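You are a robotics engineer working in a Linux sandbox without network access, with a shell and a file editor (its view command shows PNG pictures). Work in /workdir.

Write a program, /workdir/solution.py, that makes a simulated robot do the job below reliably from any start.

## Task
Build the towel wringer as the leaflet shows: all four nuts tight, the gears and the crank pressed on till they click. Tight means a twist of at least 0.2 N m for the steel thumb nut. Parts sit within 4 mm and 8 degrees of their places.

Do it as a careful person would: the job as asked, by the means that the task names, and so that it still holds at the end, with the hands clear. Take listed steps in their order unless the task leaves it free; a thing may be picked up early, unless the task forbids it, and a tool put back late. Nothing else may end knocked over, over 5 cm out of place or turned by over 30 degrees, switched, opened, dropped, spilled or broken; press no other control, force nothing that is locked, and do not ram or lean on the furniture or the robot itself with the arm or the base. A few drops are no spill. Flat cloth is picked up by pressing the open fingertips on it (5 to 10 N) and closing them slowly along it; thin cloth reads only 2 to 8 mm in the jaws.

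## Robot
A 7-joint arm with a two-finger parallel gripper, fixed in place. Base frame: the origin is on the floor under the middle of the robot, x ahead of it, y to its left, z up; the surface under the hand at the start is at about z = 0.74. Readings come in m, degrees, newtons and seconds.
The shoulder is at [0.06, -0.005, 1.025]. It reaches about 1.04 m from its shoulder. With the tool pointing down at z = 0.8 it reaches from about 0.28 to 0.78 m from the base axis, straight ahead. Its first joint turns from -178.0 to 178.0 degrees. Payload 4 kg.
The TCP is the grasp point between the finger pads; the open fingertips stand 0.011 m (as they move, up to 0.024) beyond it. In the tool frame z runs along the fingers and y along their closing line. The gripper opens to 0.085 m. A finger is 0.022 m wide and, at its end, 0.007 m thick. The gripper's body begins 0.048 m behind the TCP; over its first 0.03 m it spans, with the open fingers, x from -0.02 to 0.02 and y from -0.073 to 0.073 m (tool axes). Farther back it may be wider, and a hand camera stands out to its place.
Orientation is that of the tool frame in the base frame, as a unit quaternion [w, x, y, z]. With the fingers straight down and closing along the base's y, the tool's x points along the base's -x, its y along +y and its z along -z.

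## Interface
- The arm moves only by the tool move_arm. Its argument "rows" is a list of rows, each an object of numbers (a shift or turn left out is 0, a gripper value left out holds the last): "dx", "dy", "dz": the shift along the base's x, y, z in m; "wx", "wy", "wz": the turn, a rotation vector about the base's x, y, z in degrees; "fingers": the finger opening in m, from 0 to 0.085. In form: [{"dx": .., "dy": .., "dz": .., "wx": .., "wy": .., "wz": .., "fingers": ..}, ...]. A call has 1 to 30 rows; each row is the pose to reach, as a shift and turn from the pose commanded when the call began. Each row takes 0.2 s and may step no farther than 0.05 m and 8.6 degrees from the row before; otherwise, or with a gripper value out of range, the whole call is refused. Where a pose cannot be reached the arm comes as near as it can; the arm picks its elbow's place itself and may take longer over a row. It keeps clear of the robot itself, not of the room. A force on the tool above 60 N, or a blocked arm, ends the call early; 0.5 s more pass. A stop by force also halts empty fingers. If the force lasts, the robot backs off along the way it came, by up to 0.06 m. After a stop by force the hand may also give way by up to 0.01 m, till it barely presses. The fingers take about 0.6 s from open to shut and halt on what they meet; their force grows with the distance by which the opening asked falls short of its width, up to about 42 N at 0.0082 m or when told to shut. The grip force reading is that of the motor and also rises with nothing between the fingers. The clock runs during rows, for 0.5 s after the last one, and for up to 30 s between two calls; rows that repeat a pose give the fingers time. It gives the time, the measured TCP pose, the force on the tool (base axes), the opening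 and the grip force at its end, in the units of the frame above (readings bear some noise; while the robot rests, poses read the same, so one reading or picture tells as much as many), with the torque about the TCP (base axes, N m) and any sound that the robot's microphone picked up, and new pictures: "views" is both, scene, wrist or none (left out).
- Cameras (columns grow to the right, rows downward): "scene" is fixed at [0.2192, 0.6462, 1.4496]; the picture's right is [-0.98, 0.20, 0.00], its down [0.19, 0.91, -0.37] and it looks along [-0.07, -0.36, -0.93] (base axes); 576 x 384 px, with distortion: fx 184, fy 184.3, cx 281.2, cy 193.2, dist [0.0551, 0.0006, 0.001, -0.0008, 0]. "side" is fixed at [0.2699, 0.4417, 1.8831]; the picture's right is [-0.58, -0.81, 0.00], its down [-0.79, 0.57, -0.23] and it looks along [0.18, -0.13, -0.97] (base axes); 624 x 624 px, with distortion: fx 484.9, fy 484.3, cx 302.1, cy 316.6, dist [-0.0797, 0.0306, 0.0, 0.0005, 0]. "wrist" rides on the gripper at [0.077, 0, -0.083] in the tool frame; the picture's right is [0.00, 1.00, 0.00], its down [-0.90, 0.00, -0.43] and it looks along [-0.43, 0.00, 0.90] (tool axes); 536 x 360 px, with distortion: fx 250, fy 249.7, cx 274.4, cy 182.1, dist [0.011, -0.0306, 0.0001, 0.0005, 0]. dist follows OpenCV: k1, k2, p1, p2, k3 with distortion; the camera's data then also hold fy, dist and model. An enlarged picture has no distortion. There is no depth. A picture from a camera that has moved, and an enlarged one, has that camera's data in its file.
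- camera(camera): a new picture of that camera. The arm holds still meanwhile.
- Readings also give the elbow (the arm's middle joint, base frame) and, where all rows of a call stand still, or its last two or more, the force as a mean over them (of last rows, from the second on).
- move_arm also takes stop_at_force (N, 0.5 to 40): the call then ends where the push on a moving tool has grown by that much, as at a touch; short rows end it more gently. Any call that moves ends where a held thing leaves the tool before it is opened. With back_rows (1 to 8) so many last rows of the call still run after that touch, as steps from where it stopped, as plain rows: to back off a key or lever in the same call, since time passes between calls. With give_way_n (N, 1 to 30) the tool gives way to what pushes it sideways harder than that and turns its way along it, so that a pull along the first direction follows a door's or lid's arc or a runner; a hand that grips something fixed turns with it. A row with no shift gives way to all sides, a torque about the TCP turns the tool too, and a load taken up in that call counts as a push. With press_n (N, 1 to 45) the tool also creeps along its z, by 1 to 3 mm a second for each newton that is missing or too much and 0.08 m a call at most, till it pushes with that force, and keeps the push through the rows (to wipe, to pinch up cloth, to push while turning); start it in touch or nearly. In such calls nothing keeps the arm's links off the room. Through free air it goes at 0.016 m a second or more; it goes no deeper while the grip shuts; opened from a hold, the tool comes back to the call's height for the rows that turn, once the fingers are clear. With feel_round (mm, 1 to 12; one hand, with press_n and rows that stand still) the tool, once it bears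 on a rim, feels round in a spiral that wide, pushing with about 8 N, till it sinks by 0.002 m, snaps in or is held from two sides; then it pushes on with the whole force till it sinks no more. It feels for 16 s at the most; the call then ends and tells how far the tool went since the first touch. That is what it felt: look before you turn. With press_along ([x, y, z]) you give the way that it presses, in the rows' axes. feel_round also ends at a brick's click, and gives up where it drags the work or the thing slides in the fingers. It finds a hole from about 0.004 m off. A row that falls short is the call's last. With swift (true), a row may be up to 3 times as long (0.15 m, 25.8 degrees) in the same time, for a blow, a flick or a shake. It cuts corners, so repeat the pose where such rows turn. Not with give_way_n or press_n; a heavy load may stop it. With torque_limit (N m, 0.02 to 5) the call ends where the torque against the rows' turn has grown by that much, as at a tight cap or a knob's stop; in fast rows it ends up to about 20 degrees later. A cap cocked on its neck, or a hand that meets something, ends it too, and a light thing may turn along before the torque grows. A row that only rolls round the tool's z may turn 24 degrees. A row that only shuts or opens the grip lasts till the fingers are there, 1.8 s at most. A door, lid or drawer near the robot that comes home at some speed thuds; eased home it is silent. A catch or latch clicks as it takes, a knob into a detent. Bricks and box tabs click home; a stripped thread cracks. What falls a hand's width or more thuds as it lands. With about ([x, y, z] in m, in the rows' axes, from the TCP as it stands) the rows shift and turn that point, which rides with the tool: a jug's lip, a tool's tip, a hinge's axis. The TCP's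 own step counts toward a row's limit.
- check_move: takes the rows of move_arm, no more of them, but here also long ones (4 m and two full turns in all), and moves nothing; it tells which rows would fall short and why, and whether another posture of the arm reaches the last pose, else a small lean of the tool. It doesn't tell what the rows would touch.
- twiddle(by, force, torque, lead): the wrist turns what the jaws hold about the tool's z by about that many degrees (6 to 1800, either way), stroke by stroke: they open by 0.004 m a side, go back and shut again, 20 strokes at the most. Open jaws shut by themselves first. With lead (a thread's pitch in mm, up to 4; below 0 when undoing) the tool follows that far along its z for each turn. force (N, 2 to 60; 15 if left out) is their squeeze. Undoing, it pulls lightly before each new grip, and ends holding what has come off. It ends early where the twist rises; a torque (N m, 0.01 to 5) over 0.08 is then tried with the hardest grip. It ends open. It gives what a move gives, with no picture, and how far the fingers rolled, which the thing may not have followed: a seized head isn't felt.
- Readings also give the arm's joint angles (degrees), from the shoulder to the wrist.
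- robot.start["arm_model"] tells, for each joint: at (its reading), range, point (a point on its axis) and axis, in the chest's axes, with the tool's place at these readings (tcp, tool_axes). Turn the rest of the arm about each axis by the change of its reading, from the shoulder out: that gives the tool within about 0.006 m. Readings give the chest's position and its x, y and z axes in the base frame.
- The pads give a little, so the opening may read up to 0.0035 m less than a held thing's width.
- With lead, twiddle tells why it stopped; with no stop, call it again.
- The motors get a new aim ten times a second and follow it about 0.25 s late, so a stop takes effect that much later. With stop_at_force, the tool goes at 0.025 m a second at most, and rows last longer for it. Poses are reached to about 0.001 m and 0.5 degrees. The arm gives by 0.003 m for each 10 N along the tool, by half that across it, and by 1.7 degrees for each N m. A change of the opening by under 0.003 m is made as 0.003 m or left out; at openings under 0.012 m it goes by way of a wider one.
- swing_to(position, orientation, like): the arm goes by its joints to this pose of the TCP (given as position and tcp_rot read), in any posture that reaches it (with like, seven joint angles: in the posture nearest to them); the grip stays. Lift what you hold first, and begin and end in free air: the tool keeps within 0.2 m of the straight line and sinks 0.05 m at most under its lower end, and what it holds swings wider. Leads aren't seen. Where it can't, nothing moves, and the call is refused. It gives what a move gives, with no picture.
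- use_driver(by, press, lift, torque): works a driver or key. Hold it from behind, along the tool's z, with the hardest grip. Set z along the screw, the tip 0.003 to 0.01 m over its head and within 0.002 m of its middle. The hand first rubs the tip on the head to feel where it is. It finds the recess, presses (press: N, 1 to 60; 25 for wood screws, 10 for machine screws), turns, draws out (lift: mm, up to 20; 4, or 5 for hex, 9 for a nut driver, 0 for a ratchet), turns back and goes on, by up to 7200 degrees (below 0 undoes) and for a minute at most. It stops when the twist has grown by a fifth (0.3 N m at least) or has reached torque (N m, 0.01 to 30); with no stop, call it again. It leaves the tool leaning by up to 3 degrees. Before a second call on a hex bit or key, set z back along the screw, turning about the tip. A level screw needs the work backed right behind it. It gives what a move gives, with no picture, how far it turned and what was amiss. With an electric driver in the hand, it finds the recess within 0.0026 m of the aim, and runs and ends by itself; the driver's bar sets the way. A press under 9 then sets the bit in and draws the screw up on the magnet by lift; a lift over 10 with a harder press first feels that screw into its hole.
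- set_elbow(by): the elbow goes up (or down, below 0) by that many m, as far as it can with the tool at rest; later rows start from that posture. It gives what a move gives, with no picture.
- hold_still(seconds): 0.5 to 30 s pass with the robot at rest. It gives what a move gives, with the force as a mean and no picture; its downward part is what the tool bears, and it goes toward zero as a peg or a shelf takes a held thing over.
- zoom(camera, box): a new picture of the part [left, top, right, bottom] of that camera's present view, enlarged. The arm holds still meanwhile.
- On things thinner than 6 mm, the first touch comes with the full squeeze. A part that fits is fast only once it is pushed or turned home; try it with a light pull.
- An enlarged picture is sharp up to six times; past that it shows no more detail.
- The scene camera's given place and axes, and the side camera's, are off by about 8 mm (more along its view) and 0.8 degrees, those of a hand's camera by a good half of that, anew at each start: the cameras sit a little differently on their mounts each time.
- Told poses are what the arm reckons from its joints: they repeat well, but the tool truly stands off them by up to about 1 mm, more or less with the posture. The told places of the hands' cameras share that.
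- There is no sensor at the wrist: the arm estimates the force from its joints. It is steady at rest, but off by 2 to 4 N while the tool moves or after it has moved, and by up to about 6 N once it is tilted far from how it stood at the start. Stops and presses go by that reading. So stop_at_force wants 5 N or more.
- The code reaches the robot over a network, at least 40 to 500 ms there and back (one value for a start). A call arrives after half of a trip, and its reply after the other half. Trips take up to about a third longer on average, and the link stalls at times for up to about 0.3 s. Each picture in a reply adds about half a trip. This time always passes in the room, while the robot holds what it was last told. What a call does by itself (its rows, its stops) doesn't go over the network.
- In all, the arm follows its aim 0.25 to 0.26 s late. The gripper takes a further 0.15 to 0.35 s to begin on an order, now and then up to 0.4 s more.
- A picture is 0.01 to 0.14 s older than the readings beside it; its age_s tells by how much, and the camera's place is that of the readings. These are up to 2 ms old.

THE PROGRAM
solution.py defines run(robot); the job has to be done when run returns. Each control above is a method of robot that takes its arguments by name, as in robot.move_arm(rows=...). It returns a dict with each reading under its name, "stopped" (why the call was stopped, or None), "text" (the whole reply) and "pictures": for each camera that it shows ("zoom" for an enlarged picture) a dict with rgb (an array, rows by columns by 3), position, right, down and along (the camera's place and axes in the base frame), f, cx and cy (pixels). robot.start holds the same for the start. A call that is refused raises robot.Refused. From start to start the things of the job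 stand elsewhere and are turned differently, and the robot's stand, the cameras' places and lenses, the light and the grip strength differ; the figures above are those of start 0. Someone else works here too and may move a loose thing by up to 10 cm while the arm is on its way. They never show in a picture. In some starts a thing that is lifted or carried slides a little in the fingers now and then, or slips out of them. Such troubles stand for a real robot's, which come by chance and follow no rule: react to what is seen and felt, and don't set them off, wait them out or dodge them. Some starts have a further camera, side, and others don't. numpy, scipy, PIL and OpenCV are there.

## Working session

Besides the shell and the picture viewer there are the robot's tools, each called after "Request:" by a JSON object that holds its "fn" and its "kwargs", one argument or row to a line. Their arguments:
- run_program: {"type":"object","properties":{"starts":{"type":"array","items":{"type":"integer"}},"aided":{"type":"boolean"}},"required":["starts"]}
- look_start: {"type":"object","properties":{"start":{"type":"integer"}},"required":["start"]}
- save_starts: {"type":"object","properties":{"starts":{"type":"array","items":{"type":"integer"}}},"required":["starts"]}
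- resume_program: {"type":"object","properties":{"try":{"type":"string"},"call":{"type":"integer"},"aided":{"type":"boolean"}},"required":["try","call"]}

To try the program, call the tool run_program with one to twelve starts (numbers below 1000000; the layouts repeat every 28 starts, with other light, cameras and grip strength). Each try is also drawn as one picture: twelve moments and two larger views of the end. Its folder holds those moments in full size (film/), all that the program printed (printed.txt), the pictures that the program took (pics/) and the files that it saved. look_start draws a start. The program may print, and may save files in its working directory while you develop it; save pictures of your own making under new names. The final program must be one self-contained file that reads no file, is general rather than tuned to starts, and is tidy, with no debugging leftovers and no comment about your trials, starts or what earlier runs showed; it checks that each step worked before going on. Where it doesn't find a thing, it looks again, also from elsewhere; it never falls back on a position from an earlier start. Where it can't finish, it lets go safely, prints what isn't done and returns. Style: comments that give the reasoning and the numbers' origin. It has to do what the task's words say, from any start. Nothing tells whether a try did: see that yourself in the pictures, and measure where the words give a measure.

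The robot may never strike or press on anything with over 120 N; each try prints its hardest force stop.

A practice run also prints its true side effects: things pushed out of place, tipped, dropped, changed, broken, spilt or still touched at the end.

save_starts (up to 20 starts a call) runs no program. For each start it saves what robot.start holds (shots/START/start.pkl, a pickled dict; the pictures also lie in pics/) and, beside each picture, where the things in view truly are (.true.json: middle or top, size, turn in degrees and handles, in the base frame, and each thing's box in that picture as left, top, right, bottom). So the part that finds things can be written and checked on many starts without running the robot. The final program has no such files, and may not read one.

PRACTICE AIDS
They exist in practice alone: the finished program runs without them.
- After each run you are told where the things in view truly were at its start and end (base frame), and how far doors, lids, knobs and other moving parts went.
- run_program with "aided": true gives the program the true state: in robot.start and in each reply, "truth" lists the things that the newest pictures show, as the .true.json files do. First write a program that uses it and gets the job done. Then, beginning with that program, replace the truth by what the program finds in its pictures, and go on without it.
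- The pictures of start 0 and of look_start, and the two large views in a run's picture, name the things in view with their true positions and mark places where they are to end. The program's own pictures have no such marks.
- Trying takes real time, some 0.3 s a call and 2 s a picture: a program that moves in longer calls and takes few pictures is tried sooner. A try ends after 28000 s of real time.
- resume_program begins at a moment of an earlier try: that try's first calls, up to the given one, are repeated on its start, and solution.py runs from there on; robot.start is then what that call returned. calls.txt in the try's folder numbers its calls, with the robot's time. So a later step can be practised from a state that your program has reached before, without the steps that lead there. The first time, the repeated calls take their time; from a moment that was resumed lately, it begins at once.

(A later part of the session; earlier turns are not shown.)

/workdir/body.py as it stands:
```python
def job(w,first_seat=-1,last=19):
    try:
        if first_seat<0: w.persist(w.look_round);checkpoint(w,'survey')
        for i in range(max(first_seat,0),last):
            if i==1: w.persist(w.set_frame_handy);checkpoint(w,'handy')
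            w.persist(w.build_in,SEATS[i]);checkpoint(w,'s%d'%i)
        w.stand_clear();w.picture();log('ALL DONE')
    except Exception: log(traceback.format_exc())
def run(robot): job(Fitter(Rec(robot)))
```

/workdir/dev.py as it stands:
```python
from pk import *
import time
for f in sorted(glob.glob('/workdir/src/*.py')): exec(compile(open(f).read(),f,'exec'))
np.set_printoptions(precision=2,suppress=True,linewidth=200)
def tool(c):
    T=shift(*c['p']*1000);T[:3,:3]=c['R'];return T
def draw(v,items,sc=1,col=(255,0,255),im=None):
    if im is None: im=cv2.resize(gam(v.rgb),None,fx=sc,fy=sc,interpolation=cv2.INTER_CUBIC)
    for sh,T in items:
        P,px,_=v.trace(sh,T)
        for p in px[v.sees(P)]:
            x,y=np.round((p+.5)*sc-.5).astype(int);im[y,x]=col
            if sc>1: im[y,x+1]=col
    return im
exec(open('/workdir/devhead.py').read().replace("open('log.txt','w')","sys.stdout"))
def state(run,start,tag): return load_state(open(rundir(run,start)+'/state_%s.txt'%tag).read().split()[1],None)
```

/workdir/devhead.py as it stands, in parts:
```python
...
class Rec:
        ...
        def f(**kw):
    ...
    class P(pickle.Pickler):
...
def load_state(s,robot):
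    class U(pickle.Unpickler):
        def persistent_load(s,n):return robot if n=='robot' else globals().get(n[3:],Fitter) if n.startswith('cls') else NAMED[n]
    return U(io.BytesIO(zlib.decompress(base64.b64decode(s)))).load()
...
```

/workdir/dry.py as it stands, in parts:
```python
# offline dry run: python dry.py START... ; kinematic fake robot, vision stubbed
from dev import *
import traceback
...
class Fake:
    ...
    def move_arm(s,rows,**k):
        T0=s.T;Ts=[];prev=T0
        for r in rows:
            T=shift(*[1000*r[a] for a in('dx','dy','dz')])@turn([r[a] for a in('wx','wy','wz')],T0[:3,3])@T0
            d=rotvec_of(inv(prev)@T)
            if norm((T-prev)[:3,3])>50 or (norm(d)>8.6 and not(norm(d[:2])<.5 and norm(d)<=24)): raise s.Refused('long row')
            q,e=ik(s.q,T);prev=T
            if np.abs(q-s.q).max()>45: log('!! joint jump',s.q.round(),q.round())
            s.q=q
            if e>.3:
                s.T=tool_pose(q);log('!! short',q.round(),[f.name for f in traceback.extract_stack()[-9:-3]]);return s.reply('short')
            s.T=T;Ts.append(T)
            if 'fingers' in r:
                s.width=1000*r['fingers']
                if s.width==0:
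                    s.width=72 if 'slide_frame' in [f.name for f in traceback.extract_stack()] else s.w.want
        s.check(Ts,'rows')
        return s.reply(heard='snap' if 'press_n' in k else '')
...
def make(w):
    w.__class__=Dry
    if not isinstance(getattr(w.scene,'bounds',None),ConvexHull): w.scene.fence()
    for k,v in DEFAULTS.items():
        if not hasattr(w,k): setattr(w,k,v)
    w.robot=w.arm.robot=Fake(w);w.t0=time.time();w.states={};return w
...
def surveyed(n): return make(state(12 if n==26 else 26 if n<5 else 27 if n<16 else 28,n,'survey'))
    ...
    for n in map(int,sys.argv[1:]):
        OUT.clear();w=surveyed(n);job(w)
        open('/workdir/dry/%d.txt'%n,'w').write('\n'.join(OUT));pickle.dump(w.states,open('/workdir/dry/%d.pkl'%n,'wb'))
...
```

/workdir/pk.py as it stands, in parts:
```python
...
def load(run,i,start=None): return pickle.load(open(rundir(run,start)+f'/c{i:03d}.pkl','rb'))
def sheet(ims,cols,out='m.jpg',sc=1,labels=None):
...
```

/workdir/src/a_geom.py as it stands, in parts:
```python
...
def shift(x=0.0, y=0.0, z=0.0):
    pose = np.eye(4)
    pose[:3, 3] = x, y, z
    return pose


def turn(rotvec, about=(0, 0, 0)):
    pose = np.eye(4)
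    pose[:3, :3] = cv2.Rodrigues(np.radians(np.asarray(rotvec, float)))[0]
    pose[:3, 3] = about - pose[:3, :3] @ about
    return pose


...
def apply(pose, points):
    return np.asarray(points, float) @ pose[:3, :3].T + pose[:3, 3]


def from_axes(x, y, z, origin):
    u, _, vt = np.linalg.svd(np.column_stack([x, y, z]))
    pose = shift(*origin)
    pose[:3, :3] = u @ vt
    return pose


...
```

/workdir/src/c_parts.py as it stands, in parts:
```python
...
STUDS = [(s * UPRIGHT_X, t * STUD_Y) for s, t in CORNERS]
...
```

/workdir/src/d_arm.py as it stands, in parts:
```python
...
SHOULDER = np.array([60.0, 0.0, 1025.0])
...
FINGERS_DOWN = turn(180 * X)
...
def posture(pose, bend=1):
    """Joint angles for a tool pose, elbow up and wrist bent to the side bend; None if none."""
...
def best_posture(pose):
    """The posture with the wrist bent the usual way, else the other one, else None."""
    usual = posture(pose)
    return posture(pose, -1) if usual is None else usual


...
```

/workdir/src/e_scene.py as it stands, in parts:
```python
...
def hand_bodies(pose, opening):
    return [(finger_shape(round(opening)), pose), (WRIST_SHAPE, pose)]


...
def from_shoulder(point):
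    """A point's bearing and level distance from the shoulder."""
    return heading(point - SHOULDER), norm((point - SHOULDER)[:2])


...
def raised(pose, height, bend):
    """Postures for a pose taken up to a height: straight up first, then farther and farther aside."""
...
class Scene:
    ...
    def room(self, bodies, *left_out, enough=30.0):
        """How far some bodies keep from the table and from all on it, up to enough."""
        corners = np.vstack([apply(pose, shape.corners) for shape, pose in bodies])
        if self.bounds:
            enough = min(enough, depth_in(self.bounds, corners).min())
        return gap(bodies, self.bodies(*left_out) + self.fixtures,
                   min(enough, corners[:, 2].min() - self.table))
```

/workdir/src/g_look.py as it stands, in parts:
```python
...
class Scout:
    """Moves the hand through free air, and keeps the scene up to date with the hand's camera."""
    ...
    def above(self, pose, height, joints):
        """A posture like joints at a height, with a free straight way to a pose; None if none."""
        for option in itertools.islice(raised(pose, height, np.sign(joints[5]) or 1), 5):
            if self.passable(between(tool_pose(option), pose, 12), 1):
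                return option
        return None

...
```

```bash
cd /workdir && sed -i "s/^from dev import \*/exec(open('\/workdir\/dev.py').read())/; s/    w.__class__=Dry/    w.__class__=Dry;w.arm.readings=1;w.arm.heard=''/" dry.py && sed -i "s/OUT.clear();w=surveyed(n);job(w)/OUT.clear();w=surveyed(n);job(w,0)/" dry.py
export OMP_NUM_THREADS=1 OPENBLAS_NUM_THREADS=1; (timeout 500 python dry.py 26 > d1.txt 2>&1 &  timeout 500 python dry.py 3 > d2.txt 2>&1; wait); cat d1.txt d2.txt; grep == dry/26.txt | tr '\n' ' '
```

```text
#### start 26 calls 563 pics 157 cpu 37 True
  after  !! hand touches -0.0 rows ['build_in', 'fetch', 'take', 'take', 'grip', 'follow']
  after handy !! hand touches 0.1 rows ['build_in', 'fetch', 'take', 'take', 'grip', 'follow']
  after s1 !! hand touches 0.1 rows ['build_in', 'fetch', 'take', 'take', 'grip', 'follow']
  after s3 !! hand touches -0.0 rows ['build_in', 'fetch', 'take', 'take', 'grip', 'follow']
  after s4 !! hand touches -0.0 rows ['build_in', 'fetch', 'take', 'take', 'grip', 'follow']
  after s6 !! hand touches 0.1 rows ['build_in', 'fetch', 'take', 'take', 'grip', 'follow']
  after s7 !! hand touches 0.1 rows ['build_in', 'fetch', 'take', 'take', 'grip', 'follow']
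  after s9 TROUBLE there is no free way
  after s10 !! hand touches -0.0 rows ['build_in', 'fetch', 'take', 'take', 'grip', 'follow']
  after s14 stopover [ 477.22 -402.9   741.37]
  after s15 !! hand touches -0.8 rows ['build_in', 'fetch', 'take', 'take', 'grip', 'follow']
  after s16 !! hand touches -0.8 rows ['build_in', 'fetch', 'take', 'take', 'grip', 'follow']
  after s17 stopover [ 408.12 -252.92  741.37]
  after s17 !! hand touches -0.0 rows ['build_in', 'fetch', 'take', 'take', 'grip', 'follow']
#### start 3 calls 18 pics 9 cpu 8 False
  after  !! hand touches -0.0 rows ['build_in', 'fetch', 'take', 'take', 'grip', 'follow']
  after s0 TROUBLE there is no room to bring the frame within reach
== s0 18 cpu 2 == handy 18 cpu 2 == s1 41 cpu 4 == s2 64 cpu 6 == s3 82 cpu 7 == s4 102 cpu 10 == s5 122 cpu 12 == s6 142 cpu 13 == s7 161 cpu 14 == s8 180 cpu 15 == s9 198 cpu 17 == s10 231 cpu 21 == s11 251 cpu 21 == s12 302 cpu 23 == s13 356 cpu 24 == s14 410 cpu 26 == s15 478 cpu 28 == s16 499 cpu 33 == s17 520 cpu 36 == s18 560 cpu 37 
```

```bash
cd /workdir && sed -i "s/        s.check(Ts,'rows')/        if rows[-1].get('fingers',1)>0: s.check(Ts,'rows')/" dry.py && cat > dry.sh <<'E'
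cd /workdir; export OMP_NUM_THREADS=1 OPENBLAS_NUM_THREADS=1
L=${*:-$(seq 0 27)}
echo $L | tr ' ' '\n' | xargs -P 2 -I{} sh -c 'python dry.py {} > dry/{}.out 2>&1'
for n in $L; do cat dry/$n.out; done
E
sh dry.sh
```

```text
#### start 0 calls 536 pics 149 cpu 31 True
  after s17 stopover [ 496.78 -114.31  739.86]
#### start 1 calls 43 pics 14 cpu 13 False
  after s0 slide [-45.73 -37.83   0.01] [ -0.01   0.   -15.  ] ['spring']
  after s0 TROUBLE a pose is out of reach
  after handy !! hand touches -0.1 rows ['fetch', 'take', 'take', 'open_to', 'grip', 'follow']
  after handy TROUBLE there is no free way
#### start 2 calls 520 pics 145 cpu 41 False
  after s0 slide [-5.95 -6.38  0.  ] [ 0. -0.  5.] []
  after s14 stopover [504.96 323.28 740.26]
  after s17 TROUBLE the hand can't get a fitting grip on it
#### start 3 calls 18 pics 9 cpu 8 False
  after s0 TROUBLE there is no room to bring the frame within reach
#### start 4 calls 46 pics 14 cpu 13 False
  after s0 slide [-101.85  -15.29    0.01] [ -0.     0.01 -10.  ] ['thumb nut']
  after s0 TROUBLE a pose is out of reach
  after handy !! hand touches -0.1 rows ['fetch', 'take', 'take', 'open_to', 'grip', 'follow']
  after handy TROUBLE there is no free way
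#### start 5 calls 29 pics 10 cpu 12 False
  after s0 slide [  5.05 -19.35   0.  ] [-0.  0.  0.] []
  after s0 TROUBLE a pose is out of reach
  after handy !! hand touches -0.0 rows ['fetch', 'take', 'take', 'open_to', 'grip', 'follow']
  after handy TROUBLE there is no free way
#### start 6 calls 17 pics 9 cpu 8 False
  after s0 TROUBLE there is no room to bring the frame within reach
#### start 7 calls 524 pics 149 cpu 55 False
  after s15 TROUBLE there is no free way
#### start 8 calls 534 pics 149 cpu 33 True
  after s17 stopover [ 467.43 -108.07  740.12]
#### start 9 calls 509 pics 142 cpu 39 False
  after s17 stopover [515.82  64.06 740.62]
  after s17 !! hand touches -2.6 rows ['build_in', 'fetch', 'put_down', 'ease', 'move', 'follow']
  after s17 TROUBLE there is no free way
#### start 10 calls 27 pics 10 cpu 18 False
  after s0 slide [-57.28  28.38   0.01] [  0.   0. -10.] []
  after s0 TROUBLE a pose is out of reach
  after handy !! hand touches -0.1 rows ['fetch', 'take', 'take', 'open_to', 'grip', 'follow']
  after handy TROUBLE there is no free way
#### start 11 calls 92 pics 26 cpu 29 False
  after s0 slide [  27.3  -121.88    0.03] [ 0.02  0.02 60.  ] ['crank', 'gear', 'spring', 'pressure saddle']
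  after s0 TROUBLE a pose is out of reach
  after handy !! hand touches -0.0 rows ['fetch', 'take', 'take', 'open_to', 'grip', 'follow']
  after handy TROUBLE there is no free way
#### start 12 calls 111 pics 34 cpu 32 False
  after s0 slide [  80.98 -112.57   -0.05] [ 0.02 -0.01 45.  ] ['spring', 'spring', 'pressure saddle', 'thumb nut', 'thumb nut', 'thumb nut']
  after s0 TROUBLE a pose is out of reach
  after handy !! hand touches -0.1 rows ['fetch', 'take', 'take', 'open_to', 'grip', 'follow']
  after handy TROUBLE there is no free way
#### start 13 calls 70 pics 22 cpu 30 False
  after s0 slide [  52.07 -138.62    0.02] [-0.    0.01 40.  ] ['spring', 'spring', 'thumb nut']
  after s0 TROUBLE a pose is out of reach
  after handy !! hand touches -0.0 rows ['fetch', 'take', 'take', 'open_to', 'grip', 'follow']
  after handy TROUBLE there is no free way
#### start 14 calls 30 pics 10 cpu 17 False
  after s0 slide [-21.35 -45.34   0.02] [  0.    -0.01 -30.  ] []
  after s0 TROUBLE a pose is out of reach
  after handy !! hand touches -0.1 rows ['fetch', 'take', 'take', 'open_to', 'grip', 'follow']
  after handy TROUBLE there is no free way
#### start 15 calls 161 pics 63 cpu 51 False
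  after s7 TROUBLE the hand can't get a fitting grip on it
#### start 16 calls 27 pics 10 cpu 13 False
  after s0 slide [-57.94  15.6    0.  ] [ 0. -0. -0.] []
  after s0 TROUBLE a pose is out of reach
  after handy !! hand touches -0.0 rows ['fetch', 'take', 'take', 'open_to', 'grip', 'follow']
  after handy TROUBLE there is no free way
#### start 17 calls 554 pics 153 cpu 34 True
  after s9 !! hand touches -2.6 rows ['fetch', 'take', 'take', 'ease', 'move', 'follow']
  after s17 stopover [ 408.12 -252.92  740.12]
  after s17 TROUBLE there is no free way
#### start 18 calls 28 pics 10 cpu 13 False
  after s0 slide [-43.69  67.9   -0.01] [ -0.01  -0.01 -30.  ] []
  after s0 TROUBLE a pose is out of reach
  after handy !! hand touches -0.1 rows ['fetch', 'take', 'take', 'open_to', 'grip', 'follow']
  after handy TROUBLE there is no free way
#### start 19 calls 498 pics 139 cpu 50 False
  after s7 stopover [ 535.04 -211.5   739.91]
  after s16 !! hand touches -0.3 rows ['fetch', 'take', 'take', 'feel', 'move', 'follow']
  after s16 TROUBLE there is no free way
#### start 20 calls 521 pics 145 cpu 41 False
  after s0 slide [-27.58  -1.95   0.01] [ 0.  0. 10.] []
  after s7 stopover [347.74 277.86 740.11]
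  after s17 TROUBLE the hand can't get a fitting grip on it
#### start 21 calls 534 pics 149 cpu 36 True
  after s17 stopover [502.47 126.88 740.15]
#### start 22 calls 552 pics 153 cpu 33 True
  after s14 stopover [488.95 -30.   740.43]
  after s17 stopover [ 519.4  -244.27  740.43]
#### start 23 calls 523 pics 146 cpu 40 False
  after s1 stopover [439.67 201.87 740.03]
  after s17 stopover [ 432.39 -270.56  740.03]
  after s17 TROUBLE there is no free way
#### start 24 calls 28 pics 10 cpu 9 False
  after s0 slide [-64.19  53.2   -0.02] [  0.  -0. -20.] []
  after s0 TROUBLE a pose is out of reach
  after handy !! hand touches -0.0 rows ['fetch', 'take', 'take', 'open_to', 'grip', 'follow']
  after handy TROUBLE there is no free way
#### start 25 calls 89 pics 34 cpu 9 False
  after s3 TROUBLE there is no free way
#### start 26 calls 563 pics 157 cpu 40 True
  after s9 TROUBLE there is no free way
  after s14 stopover [ 477.22 -402.9   741.37]
  after s17 stopover [ 408.12 -252.92  741.37]
#### start 27 calls 540 pics 149 cpu 31 True
  after s17 stopover [ 389.63 -276.59  740.43]
```

```bash
cd /workdir && cat > top.py <<'E'
def topview(sc,extra=(),label='',S=.42):
    im=np.full((int(1150*S),int(1500*S),3),235,'u1')
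    px=lambda P:np.round(np.c_[(950-P[:,1])*S,(1080-P[:,0])*S]).astype(np.int32)
    def d(sh,T,col,fill=True):
        for s in sh.solids:
            h=cv2.convexHull(px(apply(T,s.corners)))
            if fill:cv2.fillConvexPoly(im,h,col)
            cv2.polylines(im,[h],True,tuple(int(c*.6) for c in col) if fill else col,1)
    for r in(400,600,700):cv2.circle(im,tuple(px(SHOULDER[None])[0].tolist()),int(r*S),(200,200,200))
    for sh,T in sc.fixtures:d(sh,T,(200,190,170))
    C=dict(green=(90,170,110),blue=(80,110,220),wood=(220,180,110),brass=(200,160,30),red=(230,40,40),brown=(130,70,30),grey=(150,150,160),white=(255,255,255),black=(30,30,30),hole=(120,120,255),print=(255,255,255))
    for t in sc.things:d(t.kind.shape,t.pose,C[next(iter(t.kind.skin))])
    for sh,T in extra:d(sh,T,(255,0,255),False)
    cv2.putText(im,str(label),(5,22),0,.7,(0,0,0),2)
    return im
E
cat > t.py <<'E'
exec(open('dry.py').read().split("if __name__")[0]);exec(open('top.py').read())
sheet([topview(surveyed(n).scene,label=n) for n in (1,3,4,6,11,12,13,18,24)],3)
E
python t.py
```

```text
(no output)
```

View /workdir/m.jpg

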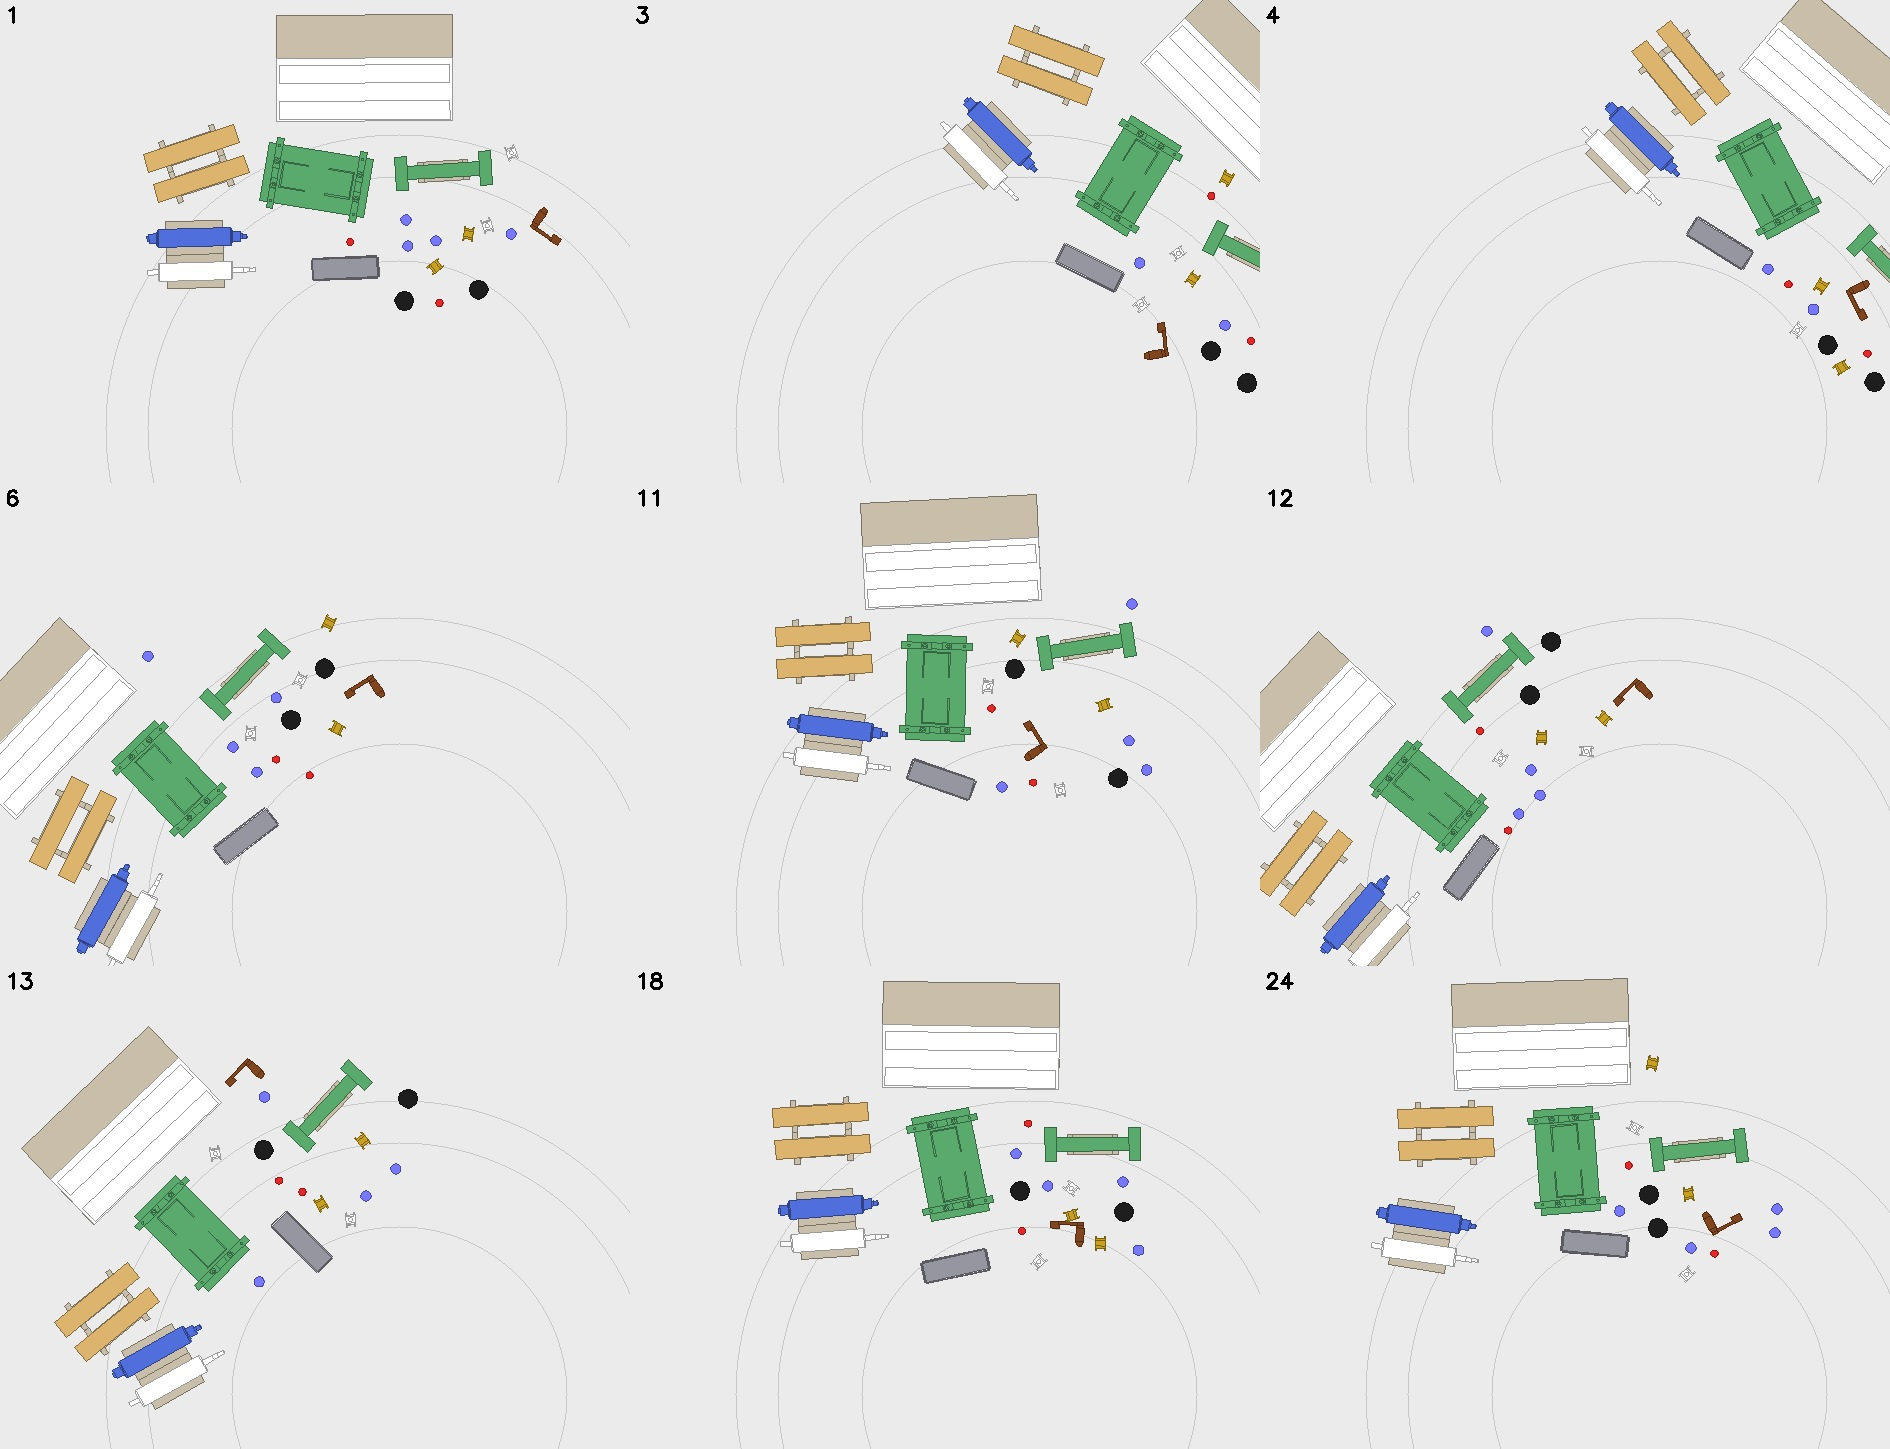

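```bash
cd /workdir && cat > t.py <<'E'
exec(open('dry.py').read().split("if __name__")[0])
def ok(pose,tools):
    for t in tools:
        j=posture(pose@t)
        if j is None or j[3]<20:return False
    return True
for r in range(380,700,20):
    s=''
    for a in range(0,181,5):
        pose=shift(60+r,0,740)@turn((180+a)*Z)
        c=0
        for b,lean in ((1,30),(2,45),(4,60)):
            c+=b*any(ok(pose,[shift(out,0,h)@turn(-lean*Y)@from_axes(f*Z,f*Y,-X,20*X) for out,h in((118,82),(180,82),(160,126))]) for f in (1,))
        nuts=all(posture(shift(*p)@turn(from_shoulder(p)[0]*Z)@FINGERS_DOWN) is not None for p in apply(pose,[(*at,245) for at in STUDS]))
        s+=(str(c) if c else '.')+(' ' if nuts else '_')
    print(r,s)
print('   ',''.join('%-6d'%a for a in range(0,181,15)))
E
python t.py; grep -E "take (gear|crank)" runs/025_start26/log.txt runs/024_start26/log.txt; grep -hE "take (gear|crank)" dry/{0,8,21,22,27}.txt
```

```text
380 ._._._._._._._._._4_6_6_6_7 7 7 7 7 7 7 7 7 6 6 6_4_4_4_4_4_4_4_._._._._._
400 ._._._._._._._._4_4_6_6 7 7 7 7 7 7 7 7 7 6 6 6 4 4 4_4_4_4_._._._._._._._
420 . ._._._._._._. 4 6 6 6 7 7 7 7 7 7 7 7 7 6 6 6 4 4 4 4 . . ._._._._._._. 
440 . . . . . . . . 4 6 6 6 7 7 7 7 7 7 7 7 6 6 6 4 4 4 4 . . . . . . . . . . 
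460 . . . . . . . 4 4 6 6 7 7 7 7 7 7 7 7 7 6 6 4 4 4 4 . . . . . . . . . . . 
480 . . . . . . . 4 6 6 6 7 7 7 7 7 7 7 7 7 6 6 4 4 4 . . . . . . . . . . . . 
500 . . . . . . 4 4 6 6 7 7 7 7 7 7 7 7 7 6 6 4 4 4 . . . . . . . . . . . . . 
520 . . . . . . 4 6 6 6 7 7 7 7 7 7 7 7 7 6 6 4 4 . . . . . . . . . . . . . . 
540 . . . . . 4 4 6 6 6 7 7 7 7 7 7 7 7 7 6 4 4 . . . . . . . . . . . . . . . 
560 . . . . 4 4 4 6 6 7 7 7 7 7 7 7 7 7 6 4 4 . . . . . . . . . . . . . . . . 
580 ._._._4_4_4_6_6 6 7 7 7 7 7 7 7 7 7 6 4 . . . . . . . . . . ._._._._._._._
600 ._._4_4_4_4_6_6_7_7_7_7_7 7 7 7 7 6 4 4 . . . . . ._._._._._._._._._._._._
620 ._4_4_4_4_4_6_6_7_7_7_7_7_7_7_7 7 6 4 . . . ._._._._._._._._._._._._._._._
640 ._4_4_4_4_6_6_6_7_7_7_7_7_7_7_7_7_4_. ._._._._._._._._._._._._._._._._._._
660 ._4_4_4_4_6_6_7_7_7_7_7_7_7_7_7_6_4_._._._._._._._._._._._._._._._._._._._
680 ._4_4_4_6_6_6_7_7_7_7_7_7_7_7_7_4_._._._._._._._._._._._._._._._._._._._._
    0     15    30    45    60    75    90    105   120   135   150   165   180   
runs/025_start26/log.txt:take gear 7.6 [ 287.92 -172.44  745.3 ] [  0.   -12.01  25.81] [ 0.    0.5  -0.87] 14 0
runs/025_start26/log.txt:take crank 8.7 [ 416.28 -270.41  752.15] [61.   19.53 35.23] [ 0.   -0.97 -0.26] 14 0
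runs/025_start26/log.txt:take crank 3.8 [ 384.22 -235.02  767.9 ] [-18.45   0.    26.45] [ 0.71  0.   -0.71] 14 0
runs/024_start26/log.txt:take gear 4.2 [ 540.42 -200.66  745.3 ] [  0.   -12.01  25.81] [ 0.    0.5  -0.87] 14 0
runs/024_start26/log.txt:take gear 7.6 [ 287.92 -172.44  745.3 ] [  0.   -12.01  25.81] [ 0.    0.5  -0.87] 14 0
runs/024_start26/log.txt:take gear 4.2 [ 480.6 -400.4  745.3] [  0.   -12.01  25.81] [ 0.    0.5  -0.87] 14 0
runs/024_start26/log.txt:take gear 4.2 [ 477.56 -402.68  745.3 ] [  0.   -12.01  25.81] [ 0.    0.5  -0.87] 14 0
runs/024_start26/log.txt:take gear 4.2 [ 477.23 -402.39  745.3 ] [  0.   -12.01  25.81] [ 0.    0.5  -0.87] 14 0
runs/024_start26/log.txt:take gear 4.2 [ 477.95 -402.97  745.3 ] [  0.   -12.01  25.81] [ 0.    0.5  -0.87] 14 0
runs/024_start26/log.txt:take gear 4.2 [ 477.35 -403.02  745.3 ] [  0.   -12.01  25.81] [ 0.    0.5  -0.87] 14 0
take gear 1.7 [ 633.45 -228.07  744.86] [ 0.    5.7  26.28] [ 0.   -0.26 -0.97] 14 0
take gear 2.3 [377.33 112.97 744.86] [ 0.   -5.7  26.28] [ 0.    0.26 -0.97] 14 0
take crank 4.8 [574.77  92.72 750.6 ] [61.   19.53 35.23] [ 0.   -0.97 -0.26] 14 0
take crank 2.2 [480.6  -89.4  767.86] [-5.98  0.   30.31] [ 0.26  0.   -0.97] 14 0
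take gear 2.1 [ 440.13 -127.31  745.12] [ 0.   -5.7  26.28] [ 0.    0.26 -0.97] 14 0
take gear 2.3 [377.67  28.66 745.12] [ 0.   -5.7  26.28] [ 0.    0.26 -0.97] 14 0
take crank 8.1 [423.27 191.2  750.7 ] [61.   19.53 35.23] [ 0.   -0.97 -0.26] 14 0
take crank 2.1 [451.26 -83.16 768.12] [-11.55   0.    28.  ] [ 0.5   0.   -0.87] 14 0
take gear 2.3 [561.64  73.92 745.15] [ 0.    5.7  26.28] [ 0.   -0.26 -0.97] 14 0
take gear 2.4 [354.26 215.59 745.15] [ 0.   -5.7  26.28] [ 0.    0.26 -0.97] 14 0
take crank 5.6 [523.47 244.79 750.9 ] [61.   20.11 41.61] [ 0.   -0.87 -0.5 ] 14 0
take crank 4.3 [531.02 135.06 768.15] [-5.98  0.   30.31] [ 0.26  0.   -0.97] 14 0
take gear 2.0 [ 667.22 -298.33  745.43] [ 0.    5.7  26.28] [ 0.   -0.26 -0.97] 14 0
take gear 2.0 [610.02 -91.74 745.43] [ 0.    5.7  26.28] [ 0.   -0.26 -0.97] 14 0
take crank 4.6 [ 588.42 -281.59  751.02] [61.   19.53 35.23] [ 0.   -0.97 -0.26] 14 0
take crank 3.3 [ 545.62 -258.21  768.43] [-5.98  0.   30.31] [ 0.26  0.   -0.97] 14 0
take gear 1.8 [ 573.8  -297.96  745.43] [ 0.    5.7  26.28] [ 0.   -0.26 -0.97] 14 0
take gear 2.2 [ 378.37 -199.29  745.43] [ 0.   -5.7  26.28] [ 0.    0.26 -0.97] 14 0
take crank 3.9 [ 432.78 -320.39  751.32] [61.   16.42 46.42] [ 0.   -0.71 -0.71] 14 0
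take crank 4.7 [ 412.38 -295.68  768.43] [-5.98  0.   30.31] [ 0.26  0.   -0.97] 14 0
```

```bash
cd /workdir && cat > t.py <<'E'
exec(open('dry.py').read().split("if __name__")[0])
old=Scout.travel
class Stop(BaseException):pass
def travel(s,goal,*a):
    try: return old(s,goal,*a)
    except Trouble as t:
        print(t,[f.name for f in traceback.extract_stack()[-4:-1]],'held',s.held and s.held.kind.name)
        for nm,p,j in(('from',s.arm.aim,s.arm.joints),('goal',goal,best_posture(goal))):
            print('  ',nm,p[:3,3],p[:3,2],j.round(),'room %.1f'%s.scene.room(hand_bodies(p,s.arm.opening),s.held),'raised',[len(list(raised(p,h,np.sign(j[5])))) for h in s.scene.table+np.arange(70,520,30)],''.join('01'[s.above(p,h,j) is not None] for h in s.scene.table+np.arange(70,520,30)))
        raise Stop
Scout.travel=travel
for n,k in((7,15),(9,17),(17,17),(19,16),(23,17),(25,3),(26,9)):
    print('###',n,k);w=make(load_state(pickle.load(open('dry/%d.pkl'%n,'rb'))['s%d'%k],None))
    try: job(w,k+1)
    except Stop: pass
E
python t.py
```

```text
### 7 15
there is no free way ['build_in', 'insert', 'line_up'] held gear
   from [ 632.83 -300.23  803.84] [ 0.09 -0.49 -0.87] [-12.  52.   5.  80.  37.  41. -92.] room 30.0 raised [26, 26, 26, 26, 25, 25, 25, 25, 25, 25, 24, 24, 23, 20, 13] 111111111111111
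   goal [469.7  315.5  834.51] [ 0.64 -0.58 -0.5 ] [67. 58.  0. 87. 58. 76. 34.] room 8.2 raised [1, 26, 26, 26, 26, 26, 26, 26, 26, 26, 26, 25, 24, 23, 21] 111111111111111
### 9 17
there is no free way ['fetch', 'take', 'take'] held None
   from [567.4  135.35 806.73] [ 0.12 -0.86 -0.5 ] [  40.   68.   -1.   65.   48.   90. -143.] room -2.6 raised [25, 25, 25, 25, 25, 24, 23, 23, 21, 19, 15, 9, 5, 3, 1] 000000000000000
   goal [495.8   61.25 824.05] [ 0.26  0.04 -0.97] [  8.  29.   0. 121.   0.  15.  -0.] room 30.0 raised [1, 25, 25, 25, 24, 22, 19, 17, 14, 13, 13, 13, 13, 13, 14] 111111111111111
### 17 17
there is no free way ['build_in', 'fetch', 'put_down'] held crank
   from [ 480.56 -235.86  806.23] [ 0.37 -0.31 -0.87] [  1.  39.  35. 127.  53. -16. 106.] room 30.0 raised [18, 20, 24, 24, 23, 18, 13, 8, 3, 0, 0, 0, 0, 0, 0] 111111111000000
   goal [ 467.76 -274.61  810.23] [-0.51 -0.7  -0.5 ] [  -6.   63.    0.   79.   49.   83. -148.] room 22.8 raised [1, 26, 26, 26, 26, 25, 25, 25, 24, 23, 22, 19, 13, 9, 5] 111111111111111
### 19 16
there is no free way ['build_in', 'insert', 'line_up'] held gear
   from [342.5   17.23 803.72] [-0.17  0.47 -0.87] [-24.  36.  -4. 123. -29.  45. -24.] room -2.4 raised [25, 25, 25, 25, 25, 24, 22, 19, 17, 14, 13, 13, 10, 4, 1] 000000000000000
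   goal [479.47 -44.45 878.4 ] [ 0.06  0.86 -0.5 ] [-38.  51.   0.  94. -46.  83. 151.] room 30.0 raised [1, 1, 1, 26, 26, 26, 26, 26, 25, 24, 24, 20, 15, 10, 4] 111111111111111
### 23 17
there is no free way ['fetch', 'take', 'take'] held None
   from [ 519.01 -255.11  806.14] [-0.51 -0.7  -0.5 ] [  -4.   69.   -1.   65.   48.   90. -143.] room 8.9 raised [25, 25, 25, 25, 25, 24, 23, 23, 21, 19, 15, 9, 5, 3, 1] 111111111111111
   goal [ 400.8  -247.61  815.67] [ 0.4  -0.29 -0.87] [-36.  29.   0. 140.   0. -19.   0.] room 30.0 raised [1, 12, 14, 12, 8, 4, 2, 0, 0, 0, 0, 0, 0, 0, 0] 111111100000000
### 25 3
there is no free way ['build_in', 'insert', 'line_up'] held feed board
   from [637.77 507.23 813.47] [ 0.08  0.26 -0.96] [ 38.  69.  -0.  33. -10.  65. -91.] room 29.4 raised [1, 22, 22, 20, 18, 13, 12, 9, 7, 6, 4, 3, 1, 1, 0] 111111111111110
   goal [641.69 187.99 895.44] [-0.21 -0.17 -0.96] [ 20.  63.   0.  30.   5. 101.  70.] room 30.0 raised [1, 1, 1, 22, 20, 13, 10, 7, 4, 2, 1, 0, 0, 0, 0] 111111000000000
### 26 9
there is no free way ['build_in', 'insert', 'line_up'] held spring
   from [486.6  -73.89 813.92] [-0.13  0.22 -0.97] [-18.  41.  -1.  96. -12.  55. -35.] room 2.7 raised [1, 26, 26, 26, 26, 26, 26, 26, 24, 24, 23, 22, 15, 1, 0] 111101000000000
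   goal [511.65 189.94 966.91] [-0.25  0.06 -0.97] [ 18.  38.   0.  69.  -8.  86. -29.] room 11.7 raised [1, 1, 1, 1, 1, 1, 25, 25, 24, 23, 20, 8, 2, 0, 0] 111111111111100
```

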